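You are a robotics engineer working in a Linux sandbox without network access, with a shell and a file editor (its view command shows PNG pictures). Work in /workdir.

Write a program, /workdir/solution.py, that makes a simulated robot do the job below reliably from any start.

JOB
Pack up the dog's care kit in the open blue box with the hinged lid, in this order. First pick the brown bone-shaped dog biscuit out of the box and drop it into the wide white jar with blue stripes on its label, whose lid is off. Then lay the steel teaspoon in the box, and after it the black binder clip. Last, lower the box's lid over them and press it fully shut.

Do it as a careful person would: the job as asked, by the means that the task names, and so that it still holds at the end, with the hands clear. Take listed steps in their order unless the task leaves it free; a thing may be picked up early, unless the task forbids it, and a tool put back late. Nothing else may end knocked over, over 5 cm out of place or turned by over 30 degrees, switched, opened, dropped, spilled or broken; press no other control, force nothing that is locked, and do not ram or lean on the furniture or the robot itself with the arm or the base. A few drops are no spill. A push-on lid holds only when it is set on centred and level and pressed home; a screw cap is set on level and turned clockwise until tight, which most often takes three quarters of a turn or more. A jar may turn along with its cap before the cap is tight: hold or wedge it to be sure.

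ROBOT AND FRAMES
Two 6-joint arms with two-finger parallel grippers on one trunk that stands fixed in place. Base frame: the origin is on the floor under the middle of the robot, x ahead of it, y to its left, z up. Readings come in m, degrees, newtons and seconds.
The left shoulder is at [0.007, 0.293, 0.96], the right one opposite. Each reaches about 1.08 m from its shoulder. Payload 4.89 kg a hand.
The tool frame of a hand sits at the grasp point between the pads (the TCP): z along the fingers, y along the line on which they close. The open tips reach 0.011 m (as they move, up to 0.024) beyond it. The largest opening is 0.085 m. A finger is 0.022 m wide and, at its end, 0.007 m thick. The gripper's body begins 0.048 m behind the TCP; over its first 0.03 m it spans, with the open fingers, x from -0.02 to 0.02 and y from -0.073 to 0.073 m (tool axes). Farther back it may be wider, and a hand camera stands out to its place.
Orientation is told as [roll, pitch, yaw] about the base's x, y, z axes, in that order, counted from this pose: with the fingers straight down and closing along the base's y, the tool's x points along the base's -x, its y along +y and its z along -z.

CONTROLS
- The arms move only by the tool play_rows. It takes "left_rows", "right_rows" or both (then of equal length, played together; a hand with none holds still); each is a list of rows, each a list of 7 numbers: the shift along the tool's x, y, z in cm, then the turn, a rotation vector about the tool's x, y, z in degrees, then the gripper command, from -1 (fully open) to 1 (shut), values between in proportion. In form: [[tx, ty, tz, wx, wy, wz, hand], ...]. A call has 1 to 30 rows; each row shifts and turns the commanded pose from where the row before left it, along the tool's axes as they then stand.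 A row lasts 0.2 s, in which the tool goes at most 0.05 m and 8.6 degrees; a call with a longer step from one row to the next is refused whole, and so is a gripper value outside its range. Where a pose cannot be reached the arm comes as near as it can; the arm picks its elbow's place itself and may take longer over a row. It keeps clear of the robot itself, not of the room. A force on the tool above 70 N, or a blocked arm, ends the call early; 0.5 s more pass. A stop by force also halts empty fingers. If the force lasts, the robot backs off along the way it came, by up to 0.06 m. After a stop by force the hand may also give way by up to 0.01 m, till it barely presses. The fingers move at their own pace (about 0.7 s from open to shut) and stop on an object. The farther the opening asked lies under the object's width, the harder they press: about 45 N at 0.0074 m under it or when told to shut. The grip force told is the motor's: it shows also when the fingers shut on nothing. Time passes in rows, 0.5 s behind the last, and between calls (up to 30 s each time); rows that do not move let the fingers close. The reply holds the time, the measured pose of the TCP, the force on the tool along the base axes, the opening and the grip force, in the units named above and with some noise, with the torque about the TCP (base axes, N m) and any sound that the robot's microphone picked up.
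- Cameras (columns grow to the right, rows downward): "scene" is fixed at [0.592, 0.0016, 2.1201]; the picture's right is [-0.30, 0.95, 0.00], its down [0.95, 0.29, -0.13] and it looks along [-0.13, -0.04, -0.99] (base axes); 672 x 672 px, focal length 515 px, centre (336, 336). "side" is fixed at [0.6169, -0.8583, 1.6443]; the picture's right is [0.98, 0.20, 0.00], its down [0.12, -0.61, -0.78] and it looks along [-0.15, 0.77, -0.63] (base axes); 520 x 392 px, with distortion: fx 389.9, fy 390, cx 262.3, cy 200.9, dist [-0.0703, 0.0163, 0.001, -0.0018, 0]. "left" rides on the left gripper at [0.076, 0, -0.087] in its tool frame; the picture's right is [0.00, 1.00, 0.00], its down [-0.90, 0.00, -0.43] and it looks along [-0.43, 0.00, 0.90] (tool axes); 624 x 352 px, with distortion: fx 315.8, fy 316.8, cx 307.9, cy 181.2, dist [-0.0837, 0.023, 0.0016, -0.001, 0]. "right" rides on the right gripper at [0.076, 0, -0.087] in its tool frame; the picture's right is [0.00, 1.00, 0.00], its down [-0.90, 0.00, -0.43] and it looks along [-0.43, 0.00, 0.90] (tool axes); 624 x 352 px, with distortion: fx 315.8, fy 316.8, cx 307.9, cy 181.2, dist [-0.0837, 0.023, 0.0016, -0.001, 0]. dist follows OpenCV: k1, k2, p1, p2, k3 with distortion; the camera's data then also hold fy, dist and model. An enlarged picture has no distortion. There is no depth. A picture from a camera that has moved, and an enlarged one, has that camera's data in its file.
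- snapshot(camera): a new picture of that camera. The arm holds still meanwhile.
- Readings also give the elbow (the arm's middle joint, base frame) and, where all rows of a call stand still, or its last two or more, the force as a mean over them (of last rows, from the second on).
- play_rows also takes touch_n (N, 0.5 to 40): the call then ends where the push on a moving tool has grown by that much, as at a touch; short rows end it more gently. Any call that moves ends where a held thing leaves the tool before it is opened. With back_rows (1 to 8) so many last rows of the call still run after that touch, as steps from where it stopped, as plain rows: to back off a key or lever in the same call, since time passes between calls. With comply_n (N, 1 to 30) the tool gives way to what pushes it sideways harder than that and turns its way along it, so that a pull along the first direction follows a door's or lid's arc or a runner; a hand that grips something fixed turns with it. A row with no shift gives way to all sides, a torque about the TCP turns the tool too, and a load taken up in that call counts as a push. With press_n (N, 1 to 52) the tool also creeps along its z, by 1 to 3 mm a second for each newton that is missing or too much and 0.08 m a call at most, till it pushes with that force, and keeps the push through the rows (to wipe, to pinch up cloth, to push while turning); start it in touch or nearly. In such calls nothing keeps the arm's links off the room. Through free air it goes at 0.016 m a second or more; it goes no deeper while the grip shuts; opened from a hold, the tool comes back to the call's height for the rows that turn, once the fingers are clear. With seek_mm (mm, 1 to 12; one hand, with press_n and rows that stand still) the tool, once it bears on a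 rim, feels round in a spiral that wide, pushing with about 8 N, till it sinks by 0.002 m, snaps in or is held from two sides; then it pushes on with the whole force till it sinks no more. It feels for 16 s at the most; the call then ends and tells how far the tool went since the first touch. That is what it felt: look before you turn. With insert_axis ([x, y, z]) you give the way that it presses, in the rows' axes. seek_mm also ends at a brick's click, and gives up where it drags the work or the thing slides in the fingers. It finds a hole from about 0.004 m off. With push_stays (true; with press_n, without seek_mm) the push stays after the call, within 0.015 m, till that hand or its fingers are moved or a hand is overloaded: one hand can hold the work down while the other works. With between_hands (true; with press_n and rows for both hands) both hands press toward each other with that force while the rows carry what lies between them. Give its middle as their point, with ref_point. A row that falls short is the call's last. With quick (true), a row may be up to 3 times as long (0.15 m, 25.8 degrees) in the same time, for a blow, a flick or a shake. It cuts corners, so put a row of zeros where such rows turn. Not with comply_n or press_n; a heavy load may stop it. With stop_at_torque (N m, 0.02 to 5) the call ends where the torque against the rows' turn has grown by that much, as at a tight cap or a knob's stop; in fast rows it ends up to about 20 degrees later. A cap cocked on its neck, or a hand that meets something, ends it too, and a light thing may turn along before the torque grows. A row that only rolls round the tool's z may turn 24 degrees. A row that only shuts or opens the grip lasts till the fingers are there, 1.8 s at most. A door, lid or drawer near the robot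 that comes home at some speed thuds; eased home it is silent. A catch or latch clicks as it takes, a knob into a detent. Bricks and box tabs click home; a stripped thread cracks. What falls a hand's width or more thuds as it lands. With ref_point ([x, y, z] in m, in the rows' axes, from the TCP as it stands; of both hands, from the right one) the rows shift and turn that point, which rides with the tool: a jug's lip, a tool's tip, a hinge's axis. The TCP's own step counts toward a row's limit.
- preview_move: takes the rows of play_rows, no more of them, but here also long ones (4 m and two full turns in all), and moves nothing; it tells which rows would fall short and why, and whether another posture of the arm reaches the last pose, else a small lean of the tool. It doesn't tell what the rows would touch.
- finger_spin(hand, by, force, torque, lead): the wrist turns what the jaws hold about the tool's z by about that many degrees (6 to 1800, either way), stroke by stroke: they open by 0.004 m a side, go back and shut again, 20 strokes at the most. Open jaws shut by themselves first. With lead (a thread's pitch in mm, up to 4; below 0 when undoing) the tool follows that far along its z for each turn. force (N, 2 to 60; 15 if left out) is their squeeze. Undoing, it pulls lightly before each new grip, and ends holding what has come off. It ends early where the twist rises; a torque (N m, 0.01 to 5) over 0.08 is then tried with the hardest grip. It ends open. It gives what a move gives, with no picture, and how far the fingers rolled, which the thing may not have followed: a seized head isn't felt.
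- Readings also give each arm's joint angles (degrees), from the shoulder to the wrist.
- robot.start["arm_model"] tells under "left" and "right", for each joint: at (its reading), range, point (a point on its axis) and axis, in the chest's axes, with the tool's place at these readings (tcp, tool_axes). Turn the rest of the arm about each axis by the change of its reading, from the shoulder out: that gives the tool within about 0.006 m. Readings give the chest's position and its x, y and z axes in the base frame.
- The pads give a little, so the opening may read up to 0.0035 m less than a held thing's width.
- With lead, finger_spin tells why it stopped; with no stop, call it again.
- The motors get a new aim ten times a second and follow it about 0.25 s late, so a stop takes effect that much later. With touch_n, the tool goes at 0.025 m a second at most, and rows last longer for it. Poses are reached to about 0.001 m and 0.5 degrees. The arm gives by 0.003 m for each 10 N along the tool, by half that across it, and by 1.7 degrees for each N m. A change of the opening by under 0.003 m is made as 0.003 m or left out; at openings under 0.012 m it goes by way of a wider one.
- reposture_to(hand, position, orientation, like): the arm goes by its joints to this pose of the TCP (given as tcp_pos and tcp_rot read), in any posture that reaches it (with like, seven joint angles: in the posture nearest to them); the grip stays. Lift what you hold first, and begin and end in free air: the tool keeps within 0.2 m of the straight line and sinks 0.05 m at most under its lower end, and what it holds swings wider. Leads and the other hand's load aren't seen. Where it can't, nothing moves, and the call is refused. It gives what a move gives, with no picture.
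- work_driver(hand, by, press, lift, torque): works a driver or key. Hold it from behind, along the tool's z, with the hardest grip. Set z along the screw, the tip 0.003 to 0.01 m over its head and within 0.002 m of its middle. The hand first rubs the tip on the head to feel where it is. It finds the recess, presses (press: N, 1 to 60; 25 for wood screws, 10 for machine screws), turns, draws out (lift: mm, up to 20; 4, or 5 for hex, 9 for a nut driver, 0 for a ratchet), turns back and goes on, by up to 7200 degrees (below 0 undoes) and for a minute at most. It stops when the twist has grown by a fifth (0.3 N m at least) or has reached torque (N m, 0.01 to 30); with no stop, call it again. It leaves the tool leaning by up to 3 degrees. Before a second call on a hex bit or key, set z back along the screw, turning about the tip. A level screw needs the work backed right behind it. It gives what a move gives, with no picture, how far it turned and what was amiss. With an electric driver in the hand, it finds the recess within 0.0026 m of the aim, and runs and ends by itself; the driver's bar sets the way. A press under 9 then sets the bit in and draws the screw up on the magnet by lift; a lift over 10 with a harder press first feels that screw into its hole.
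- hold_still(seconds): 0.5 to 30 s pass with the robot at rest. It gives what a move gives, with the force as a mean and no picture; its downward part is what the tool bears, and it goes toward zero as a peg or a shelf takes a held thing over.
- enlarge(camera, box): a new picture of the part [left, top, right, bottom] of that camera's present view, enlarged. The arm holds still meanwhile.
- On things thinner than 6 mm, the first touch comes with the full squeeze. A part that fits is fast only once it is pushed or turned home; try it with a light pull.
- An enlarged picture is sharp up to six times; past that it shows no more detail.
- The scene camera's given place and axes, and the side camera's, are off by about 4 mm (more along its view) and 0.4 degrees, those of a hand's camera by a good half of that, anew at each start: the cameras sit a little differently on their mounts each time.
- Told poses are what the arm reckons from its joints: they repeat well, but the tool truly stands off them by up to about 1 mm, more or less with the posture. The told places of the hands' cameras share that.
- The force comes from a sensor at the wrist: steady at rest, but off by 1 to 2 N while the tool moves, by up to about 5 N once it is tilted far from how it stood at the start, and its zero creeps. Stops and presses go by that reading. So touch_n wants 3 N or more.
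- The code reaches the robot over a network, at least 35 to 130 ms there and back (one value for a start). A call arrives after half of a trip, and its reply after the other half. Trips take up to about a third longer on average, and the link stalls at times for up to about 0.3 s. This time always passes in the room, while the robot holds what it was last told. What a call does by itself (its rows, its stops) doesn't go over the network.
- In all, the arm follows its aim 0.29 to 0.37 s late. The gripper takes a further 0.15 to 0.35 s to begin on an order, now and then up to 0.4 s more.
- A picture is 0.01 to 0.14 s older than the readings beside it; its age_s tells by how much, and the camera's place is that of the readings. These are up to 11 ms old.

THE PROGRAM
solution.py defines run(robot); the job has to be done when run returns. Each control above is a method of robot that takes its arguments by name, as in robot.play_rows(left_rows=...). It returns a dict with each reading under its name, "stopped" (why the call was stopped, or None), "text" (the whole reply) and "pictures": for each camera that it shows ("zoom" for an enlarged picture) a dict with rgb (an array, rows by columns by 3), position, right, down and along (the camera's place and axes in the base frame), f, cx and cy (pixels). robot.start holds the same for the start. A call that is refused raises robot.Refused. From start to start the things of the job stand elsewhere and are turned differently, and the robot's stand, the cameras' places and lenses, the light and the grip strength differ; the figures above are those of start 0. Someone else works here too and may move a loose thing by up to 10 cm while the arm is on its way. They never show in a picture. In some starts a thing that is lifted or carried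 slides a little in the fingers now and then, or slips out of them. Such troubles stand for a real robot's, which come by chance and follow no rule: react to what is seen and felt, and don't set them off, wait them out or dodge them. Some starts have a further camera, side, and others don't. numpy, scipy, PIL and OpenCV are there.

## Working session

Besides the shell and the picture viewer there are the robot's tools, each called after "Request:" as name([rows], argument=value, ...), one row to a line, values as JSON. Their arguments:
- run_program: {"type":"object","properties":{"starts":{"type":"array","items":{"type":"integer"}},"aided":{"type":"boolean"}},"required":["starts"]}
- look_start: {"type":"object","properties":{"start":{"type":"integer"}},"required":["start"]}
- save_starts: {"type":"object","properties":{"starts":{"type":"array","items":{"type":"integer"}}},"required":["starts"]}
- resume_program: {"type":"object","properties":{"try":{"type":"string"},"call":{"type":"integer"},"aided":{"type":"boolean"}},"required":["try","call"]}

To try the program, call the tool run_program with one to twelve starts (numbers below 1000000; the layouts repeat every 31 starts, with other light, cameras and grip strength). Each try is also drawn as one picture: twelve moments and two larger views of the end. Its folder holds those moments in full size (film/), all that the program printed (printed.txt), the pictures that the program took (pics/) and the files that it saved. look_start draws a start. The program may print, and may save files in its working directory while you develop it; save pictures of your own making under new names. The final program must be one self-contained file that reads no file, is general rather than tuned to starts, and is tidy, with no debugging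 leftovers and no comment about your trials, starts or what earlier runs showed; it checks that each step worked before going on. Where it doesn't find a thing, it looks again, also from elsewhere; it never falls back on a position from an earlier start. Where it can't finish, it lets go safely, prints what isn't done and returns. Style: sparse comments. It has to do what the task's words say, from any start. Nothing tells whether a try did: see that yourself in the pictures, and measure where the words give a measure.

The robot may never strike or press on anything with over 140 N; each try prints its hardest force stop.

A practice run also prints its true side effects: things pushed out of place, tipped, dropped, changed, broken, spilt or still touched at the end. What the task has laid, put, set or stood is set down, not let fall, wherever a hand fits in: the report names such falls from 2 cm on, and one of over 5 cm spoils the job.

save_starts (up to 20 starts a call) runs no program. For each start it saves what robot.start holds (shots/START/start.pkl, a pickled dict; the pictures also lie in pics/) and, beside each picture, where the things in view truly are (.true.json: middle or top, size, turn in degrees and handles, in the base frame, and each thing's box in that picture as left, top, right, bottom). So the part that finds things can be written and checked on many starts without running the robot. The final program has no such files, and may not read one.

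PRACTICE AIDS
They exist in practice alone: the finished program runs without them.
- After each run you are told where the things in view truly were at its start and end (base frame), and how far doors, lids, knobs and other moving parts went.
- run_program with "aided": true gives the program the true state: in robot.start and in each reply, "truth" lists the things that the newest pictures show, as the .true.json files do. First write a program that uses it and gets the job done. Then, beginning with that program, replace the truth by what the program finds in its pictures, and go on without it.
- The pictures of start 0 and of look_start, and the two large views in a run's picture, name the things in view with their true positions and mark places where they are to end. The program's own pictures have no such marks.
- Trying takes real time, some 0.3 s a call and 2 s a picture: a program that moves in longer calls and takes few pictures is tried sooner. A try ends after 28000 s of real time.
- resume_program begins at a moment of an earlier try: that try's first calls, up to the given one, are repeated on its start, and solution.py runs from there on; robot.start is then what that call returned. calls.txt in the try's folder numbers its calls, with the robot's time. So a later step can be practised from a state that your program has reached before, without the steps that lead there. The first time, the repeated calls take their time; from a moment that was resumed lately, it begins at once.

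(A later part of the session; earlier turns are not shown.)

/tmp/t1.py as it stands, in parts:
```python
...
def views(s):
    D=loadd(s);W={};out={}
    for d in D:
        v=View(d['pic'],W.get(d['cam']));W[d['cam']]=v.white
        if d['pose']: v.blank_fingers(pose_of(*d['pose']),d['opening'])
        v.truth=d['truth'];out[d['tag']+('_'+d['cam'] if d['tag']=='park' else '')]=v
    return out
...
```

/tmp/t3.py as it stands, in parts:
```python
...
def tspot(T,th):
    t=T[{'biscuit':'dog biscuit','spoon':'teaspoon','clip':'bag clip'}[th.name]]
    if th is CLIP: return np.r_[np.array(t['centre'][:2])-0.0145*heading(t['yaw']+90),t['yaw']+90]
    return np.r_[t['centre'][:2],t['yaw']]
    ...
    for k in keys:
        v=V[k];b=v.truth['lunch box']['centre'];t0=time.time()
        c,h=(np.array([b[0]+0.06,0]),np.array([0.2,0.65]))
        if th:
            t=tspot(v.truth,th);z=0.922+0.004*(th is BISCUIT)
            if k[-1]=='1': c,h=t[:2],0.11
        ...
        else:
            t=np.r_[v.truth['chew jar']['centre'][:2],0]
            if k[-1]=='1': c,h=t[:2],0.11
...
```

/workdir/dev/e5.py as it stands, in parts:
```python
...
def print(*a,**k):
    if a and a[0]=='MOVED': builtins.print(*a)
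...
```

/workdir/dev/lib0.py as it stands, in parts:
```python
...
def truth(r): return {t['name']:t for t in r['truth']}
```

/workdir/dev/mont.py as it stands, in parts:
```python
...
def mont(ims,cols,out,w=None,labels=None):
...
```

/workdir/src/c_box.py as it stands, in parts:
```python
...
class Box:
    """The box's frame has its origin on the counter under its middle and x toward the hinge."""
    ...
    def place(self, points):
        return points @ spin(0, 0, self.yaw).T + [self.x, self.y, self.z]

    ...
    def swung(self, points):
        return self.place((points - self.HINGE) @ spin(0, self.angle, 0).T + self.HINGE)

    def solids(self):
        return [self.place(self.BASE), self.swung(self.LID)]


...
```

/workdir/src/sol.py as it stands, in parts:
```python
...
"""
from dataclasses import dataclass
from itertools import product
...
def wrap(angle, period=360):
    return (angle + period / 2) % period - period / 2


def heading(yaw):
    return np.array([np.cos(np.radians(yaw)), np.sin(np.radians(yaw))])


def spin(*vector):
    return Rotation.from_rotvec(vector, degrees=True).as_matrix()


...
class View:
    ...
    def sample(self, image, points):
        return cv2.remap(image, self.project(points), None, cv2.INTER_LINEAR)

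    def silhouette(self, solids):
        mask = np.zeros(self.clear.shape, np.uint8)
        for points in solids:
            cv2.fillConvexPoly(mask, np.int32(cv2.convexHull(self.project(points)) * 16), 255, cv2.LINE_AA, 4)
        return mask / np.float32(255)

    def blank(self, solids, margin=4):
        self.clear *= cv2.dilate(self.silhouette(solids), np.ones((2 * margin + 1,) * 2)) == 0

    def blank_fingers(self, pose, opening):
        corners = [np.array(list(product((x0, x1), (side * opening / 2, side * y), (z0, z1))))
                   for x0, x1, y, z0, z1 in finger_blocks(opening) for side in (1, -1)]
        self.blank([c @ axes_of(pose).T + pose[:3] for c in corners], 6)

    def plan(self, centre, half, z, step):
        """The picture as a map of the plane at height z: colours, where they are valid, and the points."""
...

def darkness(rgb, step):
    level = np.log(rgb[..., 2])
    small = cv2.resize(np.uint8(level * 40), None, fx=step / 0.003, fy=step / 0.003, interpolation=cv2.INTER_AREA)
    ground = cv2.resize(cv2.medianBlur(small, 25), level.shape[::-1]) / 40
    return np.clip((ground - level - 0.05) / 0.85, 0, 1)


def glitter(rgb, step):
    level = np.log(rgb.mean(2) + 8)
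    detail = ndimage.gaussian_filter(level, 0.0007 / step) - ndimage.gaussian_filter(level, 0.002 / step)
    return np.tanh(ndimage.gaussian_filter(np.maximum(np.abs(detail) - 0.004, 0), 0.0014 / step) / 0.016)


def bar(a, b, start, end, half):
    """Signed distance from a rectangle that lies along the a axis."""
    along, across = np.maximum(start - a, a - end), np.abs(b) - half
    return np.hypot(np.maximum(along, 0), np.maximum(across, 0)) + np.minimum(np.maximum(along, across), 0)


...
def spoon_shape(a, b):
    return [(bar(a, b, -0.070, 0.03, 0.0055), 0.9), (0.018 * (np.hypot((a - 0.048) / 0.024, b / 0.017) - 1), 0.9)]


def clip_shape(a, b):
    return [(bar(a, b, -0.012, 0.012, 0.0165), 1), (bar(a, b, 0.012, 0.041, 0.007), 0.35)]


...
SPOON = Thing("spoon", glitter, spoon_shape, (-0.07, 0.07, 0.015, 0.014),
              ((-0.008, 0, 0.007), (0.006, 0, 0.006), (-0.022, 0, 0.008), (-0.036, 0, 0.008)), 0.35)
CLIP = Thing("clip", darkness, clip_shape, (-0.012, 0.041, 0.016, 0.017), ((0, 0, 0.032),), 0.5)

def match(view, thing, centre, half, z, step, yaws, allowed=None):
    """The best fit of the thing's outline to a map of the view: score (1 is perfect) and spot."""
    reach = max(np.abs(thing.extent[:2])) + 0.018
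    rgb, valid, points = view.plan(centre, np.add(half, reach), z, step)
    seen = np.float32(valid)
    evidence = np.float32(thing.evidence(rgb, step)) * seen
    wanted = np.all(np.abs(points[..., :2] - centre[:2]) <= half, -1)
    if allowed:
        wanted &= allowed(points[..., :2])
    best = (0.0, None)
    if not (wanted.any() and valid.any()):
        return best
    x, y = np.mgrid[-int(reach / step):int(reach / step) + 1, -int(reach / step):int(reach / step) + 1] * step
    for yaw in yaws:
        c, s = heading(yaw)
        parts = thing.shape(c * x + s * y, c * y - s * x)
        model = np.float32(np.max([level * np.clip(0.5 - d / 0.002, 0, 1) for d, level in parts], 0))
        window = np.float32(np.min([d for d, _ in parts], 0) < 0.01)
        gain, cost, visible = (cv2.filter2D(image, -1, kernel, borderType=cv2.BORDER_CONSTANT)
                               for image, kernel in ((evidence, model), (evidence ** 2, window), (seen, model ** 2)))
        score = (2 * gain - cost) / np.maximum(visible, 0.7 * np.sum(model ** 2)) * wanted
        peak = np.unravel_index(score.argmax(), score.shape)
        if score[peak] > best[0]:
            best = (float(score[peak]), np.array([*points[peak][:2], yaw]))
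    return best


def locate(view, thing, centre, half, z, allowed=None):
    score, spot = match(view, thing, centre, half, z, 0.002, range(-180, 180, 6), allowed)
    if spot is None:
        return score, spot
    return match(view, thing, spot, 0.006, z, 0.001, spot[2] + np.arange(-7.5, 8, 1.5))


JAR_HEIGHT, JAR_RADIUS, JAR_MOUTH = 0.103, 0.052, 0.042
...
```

```bash
cd /workdir; sed -i "s/b=v.truth\['lunch box'\]\['centre'\];t0/b=V['biscuit0'].truth['lunch box']['centre'];t0/; s/t=tspot(v.truth,th)/t=tspot(V['clip1'].truth,th)/; s/v.truth\['chew jar'\]/V['jar0'].truth['chew jar']/" /tmp/t3.py; time python3 /tmp/t3.py
```

```text
biscuit 32  | 0.87/0.05    2   -3    0 | 0.93/0.49   -2  -12    0 | 0.94/0.32    2   -1    0 | 0.93/0.00    2   -2    0 0.5
biscuit 33  | 0.86/0.01    2   -5    0 | 0.92/0.52   -3    1    0 | 0.95/0.14    1   -3    0 | 0.93/0.00    0   -3    0 0.4
biscuit 35  | 0.84/0.01   -3    0   -2 | 0.93/0.60    3    3    0 | 0.96/0.28   -3    0    0 | 0.94/0.00   -3   -1    0 0.4
biscuit 36  | 0.81/0.00   -2   -2   -2 | 0.92/0.37    4    4    0 | 0.95/0.04    0    0    0 | 0.96/0.00    0    0    0 0.5
biscuit 37  | 0.81/0.13   -3    2   -3 | 0.93/0.04   -1    2    0 | 0.95/0.16   -4   -1    0 | 0.91/0.00   -3   -1    0 0.5
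biscuit 40  | 0.89/0.03   -2   -4    0 | 0.92/0.53    2    4    0 | 0.94/0.02   -1    0    0 | 0.95/0.00   -1    0    0 0.5
biscuit 42  | 0.86/0.00    1   -4    0 | 0.94/0.55    2   -9    0 | 0.94/0.17    1   -2    0 | 0.94/0.00    1   -1    0 0.4
biscuit 45  | 0.87/0.04   -4   -4   -2 | 0.92/0.54    1    3    0 | 0.94/0.22   -2   -1    0 | 0.94/0.00   -2   -1    0 0.4
spoon 32  | 0.66/0.66 -524  160   40 | 0.59/0.59  717  -11  -66 | 0.71/0.71  312   14    3 | 0.55/0.50  -87    4   -2 0.8
spoon 33  | 0.75/0.59   -2    2    2 | 0.74/0.52    3   -0    0 | 0.62/0.62 -116  379  -57 | 0.59/0.51  -45  -94 -110 0.8
spoon 35  | 0.65/0.65  415   79  -29 | 0.71/0.49    5   -0    1 | 0.62/0.62  385  -14  108 | 0.55/0.20  -82   -1    1 0.6
spoon 36  | 0.57/0.57  104 -268   41 | 0.44/0.44 -174  370 -130 | 0.69/0.69 -112  241   78 | 0.70/0.70  -21 -115   35 0.6
spoon 37  | 0.59/0.59   82  424   43 | 0.66/0.66  191  140   -6 | 0.65/0.65  187  437 -134 | 0.64/0.64  -87   86  -82 0.6
spoon 40  | 0.61/0.61  578  179  -88 | 0.53/0.53  516  193 -161 | 0.76/0.76  373  -46  100 | 0.51/0.38   97    8 -167 0.6
spoon 42  | 0.68/0.68  109  326 -138 | 0.53/0.53  636 -139  -88 | 0.59/0.59  117  152  -12 | 0.48/0.48   58   66 -166 0.8
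spoon 45  | 0.59/0.59 -169 -382   41 | 0.59/0.59 -120  174    8 | 0.67/0.67 -124  168 -168 | 0.49/0.40  -78  -10   17 0.6
clip 32  | 0.78/0.78  -34  342  128 | 0.78/0.74    0   12    3 | 0.69/0.62    1   -3 -180 | 0.57/0.37   -2   -2 -180 0.5
clip 33  | 0.75/0.75 -226  -82   12 | 0.84/0.77    1   -2    1 | 0.72/0.64    0    1 -179 | 0.63/0.54   -2    0 -179 0.5
clip 35  | 0.76/0.76   46  240 -142 | 0.78/0.78 -268 -253  -32 | 0.73/0.63    2    2    2 | 0.68/0.68   33 -143  138 0.4
clip 36  | 0.77/0.77  188 -258   86 | 0.66/0.66  -44  234 -140 | 0.76/0.76 -127  283  112 | 0.58/0.08   -3    1  178 0.4
clip 37  | 0.75/0.75  230  459 -160 | 0.79/0.71    2    2    2 | 0.72/0.60   -4   -2    0 | 0.56/0.05   -5   -2    2 0.4
clip 40  | 0.79/0.79  339   47   51 | 0.83/0.69    3    1    2 | 0.79/0.79  154  303 -180 | 0.69/0.60   -3    3    0 0.4
clip 42  | 0.77/0.77  323  194 -172 | 0.85/0.67   -6   -9    2 | 0.79/0.79 -113 -261  152 | 0.79/0.72   -4    1    0 0.4
clip 45  | 0.75/0.75   61 -200   88 | 0.78/0.71    1   -5    2 | 0.78/0.67    2    0    1 | 0.65/0.49    0    1   -2 0.4
None 32  | 0.81/0.57    2   -4    0 | 0.95/0.47   -2  -14    0 | 0.87/0.27    0   -4    0 | 0.82/0.26   -0   -3    0 0.1
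None 33  | 0.73/0.49    0   -7    0 | 0.97/0.32   -3    0    0 | 0.91/0.26   -1   -4    0 | 0.92/0.21   -2   -5    0 0.1
None 35  | 0.68/0.46   -6   -2    0 | 0.96/0.36    3    2    0 | 0.91/0.33   -5   -2    0 | 0.88/0.19   -5   -2    0 0.1
None 36  | 0.72/0.37   -4   -3    0 | 0.93/0.43    5    3    0 | 0.90/0.28   -2   -1    0 | 0.87/0.19   -2   -2    0 0.1
None 37  | 0.78/0.47   -3   -3    0 | 0.93/0.32   -1    0    0 | 0.88/0.52   -4   -3    0 | 0.93/0.26   -5   -3    0 0.1
None 40  | 0.85/0.51   -4   -3    0 | 0.94/0.40    0    4    0 | 0.91/0.29   -3   -3    0 | 0.86/0.25   -3   -2    0 0.2
None 42  | 0.74/0.36   -1   -7    0 | 0.95/0.37    2   -8    0 | 0.94/0.33   -1   -4    0 | 0.91/0.19   -2   -2    0 0.2
None 45  | 0.91/0.45   -3   -4    0 | 0.97/0.39    2    2    0 | 0.94/0.31   -3   -4    0 | 0.92/0.13   -3   -3    0 0.2
real	6m0.568s
user	6m13.754s
sys	0m5.466s
```

```bash
cd /workdir; cat > /tmp/a.py <<'E'
import sys;sys.path[:0]=['dev','src','/tmp']
from t3 import *
def ground(level,step,size):
    small = cv2.resize(np.uint8(level * 44), None, fx=step / 0.002, fy=step / 0.002, interpolation=cv2.INTER_AREA)
    return cv2.resize(cv2.medianBlur(small, size), level.shape[1::-1]) / 44
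def bare(v):
    level=cv2.GaussianBlur(np.log(v.rgb+6),(0,0),1.2)
    slope=np.hypot(*np.gradient(level.mean(2)))
    tint=np.ptp(level,axis=2)
    calm=ndimage.binary_erosion((slope<0.016)&(tint<0.22)&(v.clear>0),iterations=2,border_value=1)
    lab,n=ndimage.label(calm);size=np.bincount(lab.ravel());size[0]=0
    return ndimage.binary_dilation((size>0.02*calm.size)[lab],iterations=2)
ims=[]
for s,k in [(35,'park_left'),(36,'park_left'),(42,'park_left'),(37,'park_left'),(45,'spoon0'),(42,'spoon1')]:
    V=views(s);v=V[k];b=V['biscuit0'].truth['lunch box']['centre']
    rgb,valid,P=v.plan(np.array([b[0]+0.04,0.2]),np.array([0.24,0.45]),0.922,0.002)
    L=np.log(rgb.mean(2)+8);d=L-ground(L,.002,13)
    g=np.tanh(ndimage.gaussian_filter(np.maximum(np.abs(d)-.015,0),0.7)/0.06)
    B=v.sample(np.float32(bare(v)),P)
    for im in [rgb[...,::-1],glitter(rgb,.002)*255,g*255,B*255]:
        im=np.clip(im,0,255).astype(np.uint8)
        if im.ndim==2: im=np.dstack([im]*3)
        im[~valid]=(0,80,0);ims.append(im)
mont(ims,4,'/tmp/a.png')
E
python3 /tmp/a.py
```

```text
(no output)
```

View /tmp/a.png

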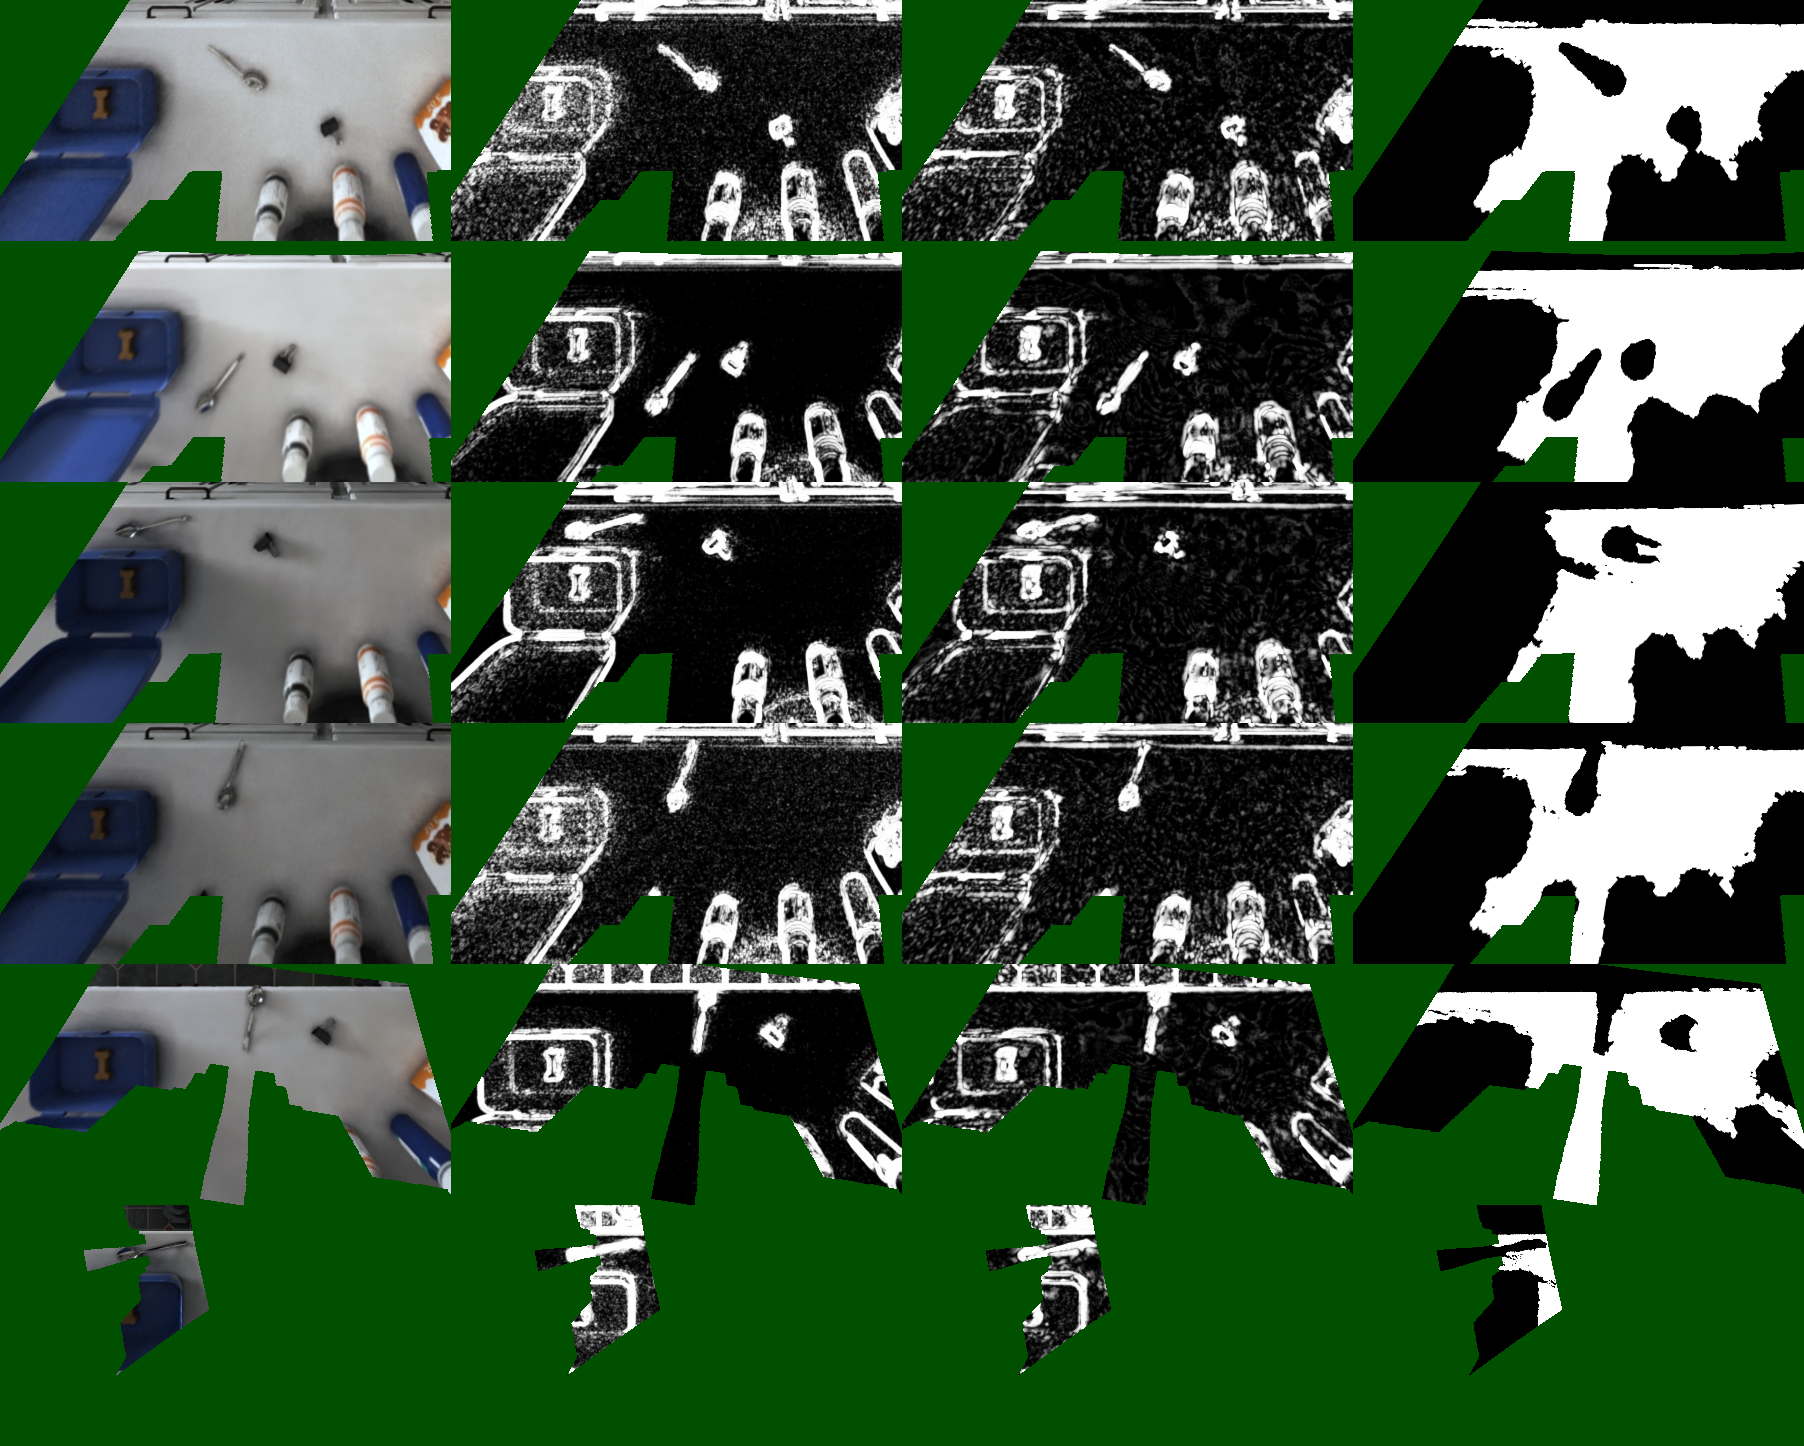

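```bash
cd /workdir; python3 - <<'E'
s=open('src/d_things.py').read()
a=s.index('def darkness');b=s.index('def bar(')
s=s[:a]+'''def relief(level, step, size):
    """A map less its median over squares of the given size, which leaves only what is smaller."""
    small = cv2.resize(np.uint8(level * 44), None, fx=step / 0.002, fy=step / 0.002, interpolation=cv2.INTER_NEAREST)
    return level - cv2.resize(cv2.medianBlur(small, int(size / 0.002) | 1) + np.float32(0.5), level.shape[::-1]) / 44


def darkness(rgb, step):
    return np.clip((-relief(np.log(rgb[..., 2]), step, 0.07) - 0.1) / 0.8, 0, 1)


def glitter(rgb, step):
    detail = np.abs(relief(np.log(rgb.mean(2) + 16), step, 0.018))
    return np.tanh(ndimage.gaussian_filter(np.maximum(detail - 0.025, 0), 0.0013 / step) / 0.06)


'''+s[b:]
s=s.replace('''    return [(bar(a, b, -0.070, 0.03, 0.0055), 0.9), (0.018 * (np.hypot((a - 0.048) / 0.024, b / 0.017) - 1), 0.9)]''','''    return [(bar(a, b, -0.071, 0.03, 0.0055), 0.85), (0.018 * (np.hypot((a - 0.048) / 0.024, b / 0.016) - 1), 0.85)]''')
a=s.index('def match');b=s.index('def locate(')
s=s[:a]+'''def match(view, thing, centre, half, z, step, yaws, allowed=None):
    """The best fit of the thing's outline, with calm ground round it, to a map of the view: score and spot."""
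    reach = max(np.abs(thing.extent[:2])) + 0.022
    rgb, valid, points = view.plan(centre, np.add(half, reach), z, step)
    wanted = np.all(np.abs(points[..., :2] - centre[:2]) <= half, -1)
    if allowed:
        wanted &= allowed(points[..., :2])
    best = (0.0, None)
    if not (wanted.any() and valid.any()):
        return best
    seen = np.float32(valid)
    evidence = np.float32(thing.evidence(rgb, step)) * seen
    clutter = np.maximum(evidence, np.float32(glitter(rgb, step))) * seen
    x, y = np.mgrid[-int(reach / step):int(reach / step) + 1, -int(reach / step):int(reach / step) + 1] * step

    def weigh(image, kernel):
        return cv2.filter2D(image, -1, np.float32(kernel), borderType=cv2.BORDER_CONSTANT)

    for yaw in yaws:
        c, s = heading(yaw)
        parts = thing.shape(c * x + s * y, c * y - s * x)
        model = np.max([level * np.clip(0.5 - d / 0.002, 0, 1) for d, level in parts], 0)
        distance = np.min([d for d, _ in parts], 0)
        ring = (distance > 0.007) & (distance < 0.022)
        fit = weigh(evidence, 2 * model) - weigh(evidence ** 2, distance < 0.006)
        score = (fit / np.maximum(weigh(seen, model ** 2), 0.75 * np.sum(model ** 2))
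                 - weigh(clutter, ring) / np.maximum(weigh(seen, ring), 0.3 * ring.sum())) * wanted
        peak = np.unravel_index(score.argmax(), score.shape)
        if score[peak] > best[0]:
            best = (float(score[peak]), np.array([*points[peak][:2], yaw]))
    return best


'''+s[b:]
open('src/d_things.py','w').write(s)
s=open('src/b_view.py').read()
s=s.replace('''    def blank(self, solids, margin=4):
        self.clear *= cv2.dilate(self.silhouette(solids), np.ones((2 * margin + 1,) * 2)) == 0
''','''    def without(self, solids, margin=3):
        part = copy(self)
        part.clear = self.clear * (cv2.dilate(self.silhouette(solids), np.ones((2 * margin + 1,) * 2)) == 0)
        return part

    def within(self, solids):
        part = copy(self)
        part.clear = self.clear * self.silhouette(solids)
        return part
''').replace('''    def blank_fingers(self''','''    def without_fingers(self''').replace('''        self.blank([c @''','''        return self.without([c @''').replace('corners], 6)','corners], 5)')
open('src/b_view.py','w').write(s)
s=open('src/a_geom.py').read().replace('from dataclasses','from copy import copy\nfrom dataclasses')
open('src/a_geom.py','w').write(s)
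s=open('src/c_box.py').read().replace('''    def solids(self):
        return [self.place(self.BASE), self.swung(self.LID)]''','''    def solids(self, grown=0.0):
        scale = 1 + grown / np.array([0.068, 0.1035, np.inf])
        return [self.place(self.BASE * scale), self.swung(self.LID * scale)]''')
open('src/c_box.py','w').write(s)
E
sed -i "s/if d\['pose'\]: v.blank_fingers/if d['pose']: v=v.without_fingers/" /tmp/t1.py
cat src/[a-d]_*.py > src/sol.py
cat > /tmp/t4.py <<'E'
import sys,time;sys.path[:0]=['dev','src','/tmp']
from t3 import *
from multiprocessing import Pool
cv2.setNumThreads(1)
def job(a):
    th,s=a;th={'spoon':SPOON,'clip':CLIP}[th];keys=['park_left','park_scene',th.name+'0',th.name+'1']
    V=views(s);out=''
    for k in keys:
        v=V[k];b=V['biscuit0'].truth['lunch box']['centre'];t0=time.time()
        box=Box(b[0],b[1],.915,0,105);edge=b[0]-0.14
        v=v.without(box.solids(0.008))
        X,Y=np.meshgrid(np.linspace(edge+0.008,edge+.6,8),np.linspace(-.8,.8,30))
        off=[np.array([[x,y,.915] for x in(edge-.15,edge+.008) for y in (y0,y0+.05)]) for y0 in np.arange(-.8,.8,.05)]
        v=v.without(off,0)
        c,h=(np.array([b[0]+0.06,0.25]),np.array([0.2,0.42]))
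        t=tspot(V['clip1'].truth,th);z=0.922
        if k[-1] in '01': c,h=t[:2],0.12
        sc,p=locate(v,th,c,h,z);dt=time.time()-t0
        s2,p2=locate(v,th,c,h,z,lambda P:np.linalg.norm(P-t[:2],axis=-1)>(0.12 if th is SPOON else 0.06))
        if p is None: out+=' | none';continue
        e=(p[:2]-t[:2])@spin(0,0,t[2])[:2,:2]*1e3
        out+=' | %.2f/%.2f %4.0f %4.0f %4.0f'%(sc,s2,*e,wrap(p[2]-t[2]))
    return '%s %d %s'%(th.name,s,out)
if __name__=='__main__':
    for r in Pool(2).imap(job,[(t,s) for t in sys.argv[1:] for s in S]): print(r)
E
time OMP_NUM_THREADS=1 python3 /tmp/t4.py spoon clip
```

```text
spoon 32  | 0.63/0.66   -4   -2    2 | 0.61/0.61  299  114  -15 | 0.47/0.19  -74    3    2 | 0.56/0.14    6    1   -2
spoon 33  | 0.65/0.46    2    1    2 | 0.72/0.46    3    1    2 | 0.52/0.35    1    3   -2 | 0.45/0.45    3    1    0
spoon 35  | 0.75/0.37    2    3   -4 | 0.85/0.59    4   -2    1 | 0.70/0.13    1    1   -0 | 0.74/0.18    0   -0    1
spoon 36  | 0.42/0.46   -3    4    4 | 0.70/0.56   -3    5    2 | 0.47/0.33    5   -3   -1 | 0.61/0.44    0    0    2
spoon 37  | 0.62/0.37    2   -4   -4 | 0.68/0.60   -3    2    1 | 0.62/0.04    2   -5    2 | 0.69/0.18    5   -3    2
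spoon 40  | 0.76/0.56    4    4    1 | 0.86/0.50    6   -0   -0 | 0.80/0.07   -1    2   -0 | 0.83/0.13    1    1   -0
spoon 42  | 0.62/0.40    1   -2    0 | 0.73/0.41    7    1    2 | 0.70/0.16   -2    0    0 | 0.59/0.23    0    1    0
spoon 45  | 0.71/0.40   -7    1    2 | 0.71/0.47   -9   -4   -2 | 0.49/0.32   -8   -2    0 | 0.65/0.47   -7    1    0
clip 32  | 0.61/0.53   -1   -2   -6 | 0.82/0.38    0   12    3 | 0.71/0.23    0   -3    0 | 0.53/0.53    0   -7  -81
clip 33  | 0.76/0.61    0    1   -4 | 0.88/0.51    0   -2   -0 | 0.78/0.04   -2    1   -2 | 0.62/0.02   -3    1   -2
clip 35  | 0.66/0.58   -1    2    3 | 0.74/0.54    4   -1    0 | 0.75/0.30    1    2    2 | 0.64/0.54    1    1    3
clip 36  | 0.71/0.61   -5   -1   -2 | 0.61/0.44   -1   -6    2 | 0.71/0.32   -3    2   -2 | 0.59/0.08   -3    1   -2
clip 37  | 0.67/0.57  -10   13  -42 | 0.81/0.47    2    2    0 | 0.73/0.31   -4   -2    0 | 0.57/0.00   -5   -2   -2
clip 40  | 0.65/0.65  -64  -71  -99 | 0.84/0.64    3    1    2 | 0.77/0.57   -1    4   -3 | 0.73/0.51   -3    3    0
clip 42  | 0.65/0.61   -1    6    0 | 0.86/0.46   -6   -9    2 | 0.81/0.12   -3    1    2 | 0.81/0.06   -4    1    0
clip 45  | 0.76/0.58    1    2    2 | 0.79/0.58    1   -5    2 | 0.81/0.50    2    1    1 | 0.67/0.46    0    1   -2
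real	1m46.254s
user	3m28.535s
sys	0m0.914s
```

```bash
cd /workdir; cat > /tmp/a.py <<'E'
import sys;sys.path[:0]=['dev','src','/tmp']
from t3 import *
ims=[]
for th,k in [(SPOON,'park_left'),(SPOON,'spoon0'),(SPOON,'spoon1'),(CLIP,'park_left'),(CLIP,'clip1')]:
  row=[]
  for s in S:
    V=views(s);v=V[k];t=tspot(V['clip1'].truth,th)
    st=0.001
    rgb,valid,P=v.plan(t[:2],0.11,0.922,st)
    col=[]
    for im in [rgb[...,::-1]*1.2,th.evidence(rgb,st)*255]:
        im=np.clip(im,0,255).astype(np.uint8)
        if im.ndim==2: im=np.dstack([im]*3)
        im[~valid]=(0,80,0)
        im=cv2.warpAffine(im,cv2.getRotationMatrix2D((110,110),90-t[2],1),(221,221))[70:150]
        col.append(im)
    row.append(np.vstack(col))
  ims.append(np.hstack(row))
cv2.imwrite('/tmp/a.png',np.vstack(ims))
E
python3 /tmp/a.py
```

```text
(no output)
```

View /tmp/a.png

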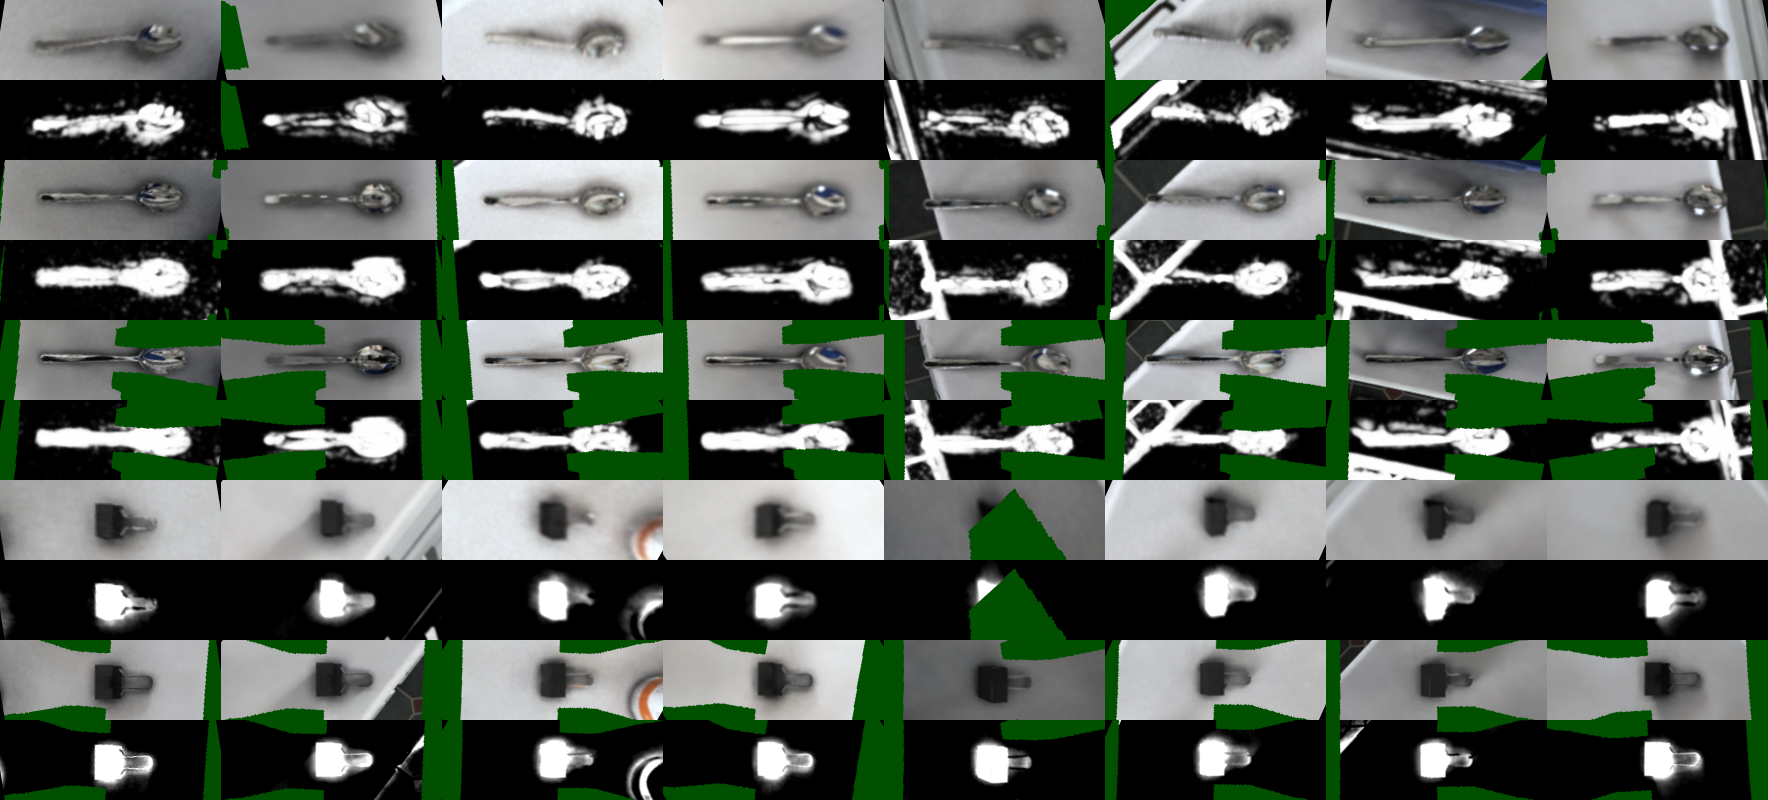

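```bash
cd /workdir; python3 - <<'E'
s=open('src/d_things.py').read()
a=s.index('def relief');b=s.index('def bar(')
s=s[:a]+'''def against_peak(strength, step, least):
    """Scales a map by its highest value nearby, so that soft shadows fade beside the thing that casts them."""
    peak = ndimage.uniform_filter(ndimage.maximum_filter(strength, int(0.03 / step)), int(0.008 / step))
    return np.clip(strength / np.maximum(peak, least), 0, 1)


def darkness(rgb, step):
    level = np.log(rgb[..., 2])
    small = cv2.resize(np.uint8(level * 40), None, fx=step / 0.003, fy=step / 0.003, interpolation=cv2.INTER_NEAREST)
    ground = cv2.resize(cv2.medianBlur(small, 25), level.shape[::-1]) / 40
    return np.minimum(1.25 * against_peak(ground - level - 0.1, step, 1.0), 1)


def glitter(rgb, step):
    level = np.log(rgb.mean(2) + 16)
    detail = np.abs(ndimage.gaussian_filter(level, 0.0006 / step) - ndimage.gaussian_filter(level, 0.0018 / step))
    strength = ndimage.gaussian_filter(np.maximum(detail - 0.006, 0), 0.0015 / step)
    return np.tanh(3 * against_peak(strength, step, 0.05))


'''+s[b:]
s=s.replace('''    seen = np.float32(valid)
    evidence = np.float32(thing.evidence(rgb, step)) * seen
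    clutter = np.maximum(evidence, np.float32(glitter(rgb, step))) * seen
''','''    evidence = np.float32(thing.evidence(rgb, step) * valid)
    clutter = np.float32(np.where(valid, np.maximum(evidence, glitter(rgb, step)), 0.25))
''').replace('''        score = (fit / np.maximum(weigh(seen, model ** 2), 0.75 * np.sum(model ** 2))
                 - weigh(clutter, ring) / np.maximum(weigh(seen, ring), 0.3 * ring.sum())) * wanted
''','''        score = (fit / np.sum(model ** 2) - weigh(clutter, ring / ring.sum())) * wanted
''')
open('src/d_things.py','w').write(s)
E
cat src/[a-d]_*.py > src/sol.py; python3 /tmp/a.py;time OMP_NUM_THREADS=1 python3 /tmp/t4.py spoon clip
```

```text
spoon 32  | 0.71/0.50   -0   -1    3 | 0.79/0.39    9   -5    0 | 0.80/0.19    2    4    0 | 0.73/0.06    0    2   -2
spoon 33  | 0.73/0.54   -2    2    2 | 0.82/0.39    3   -0    0 | 0.80/0.32   -1    3    0 | 0.68/0.29   -1   -0    2
spoon 35  | 0.74/0.49    2    0   -4 | 0.84/0.52    6   -1    1 | 0.76/0.09    1   -0    1 | 0.69/0.04    2    0    1
spoon 36  | 0.67/0.51    2    1    0 | 0.69/0.39   -9    6    5 | 0.82/0.31    3   -0   -1 | 0.71/0.36    1    1    0
spoon 37  | 0.60/0.51    4   -4   -5 | 0.62/0.41   -2    3   -0 | 0.66/0.13    2   -4    1 | 0.53/0.02    6   -2    2
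spoon 40  | 0.58/0.52    6    3    1 | 0.63/0.55    7   -0   -0 | 0.61/0.05    1    2   -0 | 0.47/0.07    1    1   -2
spoon 42  | 0.68/0.50   -0   -1    0 | 0.69/0.47    8    1    2 | 0.76/0.00   -1    0    0 | 0.68/0.00   -1    0   -2
spoon 45  | 0.57/0.57 -225 -354 -151 | 0.53/0.53 -198 -396   68 | 0.49/0.30  -16   -0   -1 | 0.43/0.27  -15   -1   -2
clip 32  | 0.79/0.50   -1   -2   -4 | 0.88/0.33    0   13    0 | 0.87/0.20    0   -3    0 | 0.66/0.21   -1   -2  178
clip 33  | 0.79/0.62    1    2   -4 | 0.84/0.54    1   -2 -179 | 0.82/0.03   -0    1 -179 | 0.76/0.00   -2    0  180
clip 35  | 0.83/0.54   -0    0    3 | 0.80/0.53    4    2   -2 | 0.85/0.26    2    1    2 | 0.78/0.45    1    1    2
clip 36  | 0.84/0.55   -4   -1   -0 | 0.77/0.30   -0   -6    4 | 0.88/0.28   -2    1   -2 | 0.81/0.00   -3    1   -2
clip 37  | 0.56/0.56 -103  195 -120 | 0.81/0.40    2    2    0 | 0.84/0.24   -3   -3    0 | 0.68/0.00   -4   -3   -3
clip 40  | 0.72/0.60    1    4    6 | 0.91/0.52    3    2    2 | 0.85/0.54   -1    3   -3 | 0.80/0.44   -4    2    2
clip 42  | 0.68/0.52   -0    2    5 | 0.92/0.46   -6   -9    2 | 0.86/0.11   -3    1    2 | 0.83/0.00   -4    1    0
clip 45  | 0.88/0.55    1    2    2 | 0.78/0.47    1   -6    6 | 0.89/0.28    3    1   -0 | 0.81/0.04    0    1   -2
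real	1m9.641s
user	2m14.567s
sys	0m0.985s
```

View /tmp/a.png

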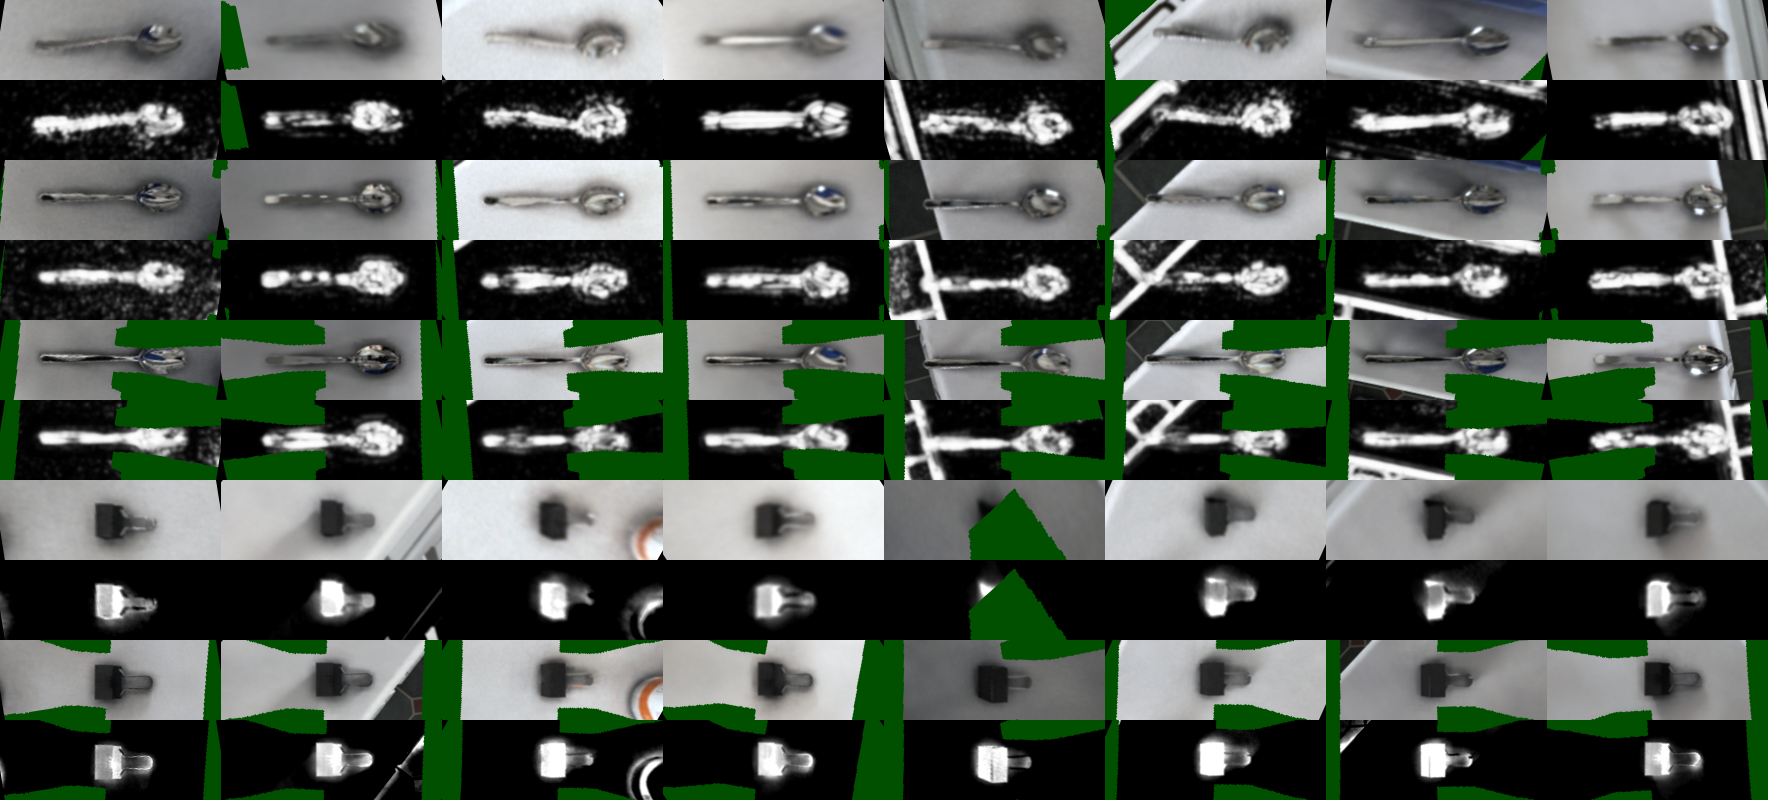

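```bash
cd /workdir; sed -i 's/(bar(a, b, 0.012, 0.041, 0.007), 0.35)/(bar(a, b, 0.012, 0.041, 0.008), 0.55)/' src/d_things.py
cat >> src/b_view.py <<'E'

    def bare(self):
        """Where the picture shows wide, plain, grey ground."""
        colour = cv2.GaussianBlur(np.log(self.rgb + 12), (0, 0), 1.3)
        level = colour.mean(2)
        slope = np.gradient(level)
        sharp = np.hypot(*(s - cv2.GaussianBlur(s, (0, 0), 3) for s in slope))
        plain = (sharp < 0.009) & (np.hypot(*slope) < 0.04) & (np.ptp(colour, axis=2) < 0.25) & (self.clear > 0)
        plain &= level > np.percentile(level[plain], 75) - 0.9 if plain.any() else False
        patches, _ = ndimage.label(ndimage.binary_erosion(plain, iterations=3, border_value=1))
        wide = np.bincount(patches.ravel()) > 0.03 * patches.size
        return np.float32(ndimage.binary_dilation(wide[patches] & (patches > 0), iterations=3))
E
cat src/[a-d]_*.py > src/sol.py
cat > /tmp/a.py <<'E'
import sys;sys.path[:0]=['dev','src','/tmp']
from t3 import *
from common import load
ims=[]
for s in S:
    V=views(s);b=V['biscuit0'].truth['lunch box']['centre']
    G=np.stack(np.meshgrid(np.arange(.25,1.1,.005),np.arange(-.8,.8,.01),[.915],indexing='ij'),-1)[:,:,0]
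    B=np.max([V[k].sample(V[k].bare(),G) for k in('park_left','park_right')],0)>.5
    run=ndimage.binary_opening(B,np.ones((8,1)))
    first=G[run.argmax(0),0,0][run.any(0)]
    print(s,np.round(np.percentile(first,[10,25,50,75])-b[0],3))
    e=b[0]-.14
    G=np.stack(np.meshgrid(np.arange(e,e+.6,.01),np.arange(-.8,.8,.01),.915+np.arange(.01,.21,.01),indexing='ij'),-1)
    free=np.zeros(G.shape[:3],bool);col=[]
    for keys in [('park_left','park_right'),('biscuit0','jar0','spoon0','clip0','clip1','spoon1')]:
        for k in keys: free|=V[k].sample(V[k].bare(),G.reshape(len(G),-1,3)).reshape(free.shape)>.9
        H=np.cumprod(~free,2).sum(2)
        im=cv2.applyColorMap(np.uint8(H*12),cv2.COLORMAP_TURBO);im=cv2.resize(im,None,fx=3,fy=3,interpolation=0)
        for n,t in V['clip1'].truth.items():
            if 'centre' in t: cv2.circle(im,(int((t['centre'][1]+.805)*300),int((t['centre'][0]-e+.005)*300)),2,(255,255,255),-1)
        col.append(im)
    for k in ('park_left','clip0'):
        v=V[k];im=np.clip(v.rgb[...,::-1],0,255).astype(np.uint8);im[v.bare()>0,1]=200;col.append(cv2.resize(im,(320,180))[:col[0].shape[0]])
    ims.append(np.hstack([c[:180] for c in col]))
cv2.imwrite('/tmp/a.png',np.vstack(ims))
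E
python3 /tmp/a.py
```

```text
32 [-0.145 -0.145 -0.14  -0.14 ]
33 [-0.16  -0.15  -0.145 -0.14 ]
35 [-0.17  -0.165 -0.155 -0.155]
36 [-0.155 -0.15  -0.145 -0.14 ]
37 [-0.15  -0.15  -0.145 -0.145]
40 [-0.155 -0.15  -0.145 -0.145]
42 [-0.15  -0.145 -0.14  -0.14 ]
45 [-0.16  -0.145 -0.145 -0.145]
```

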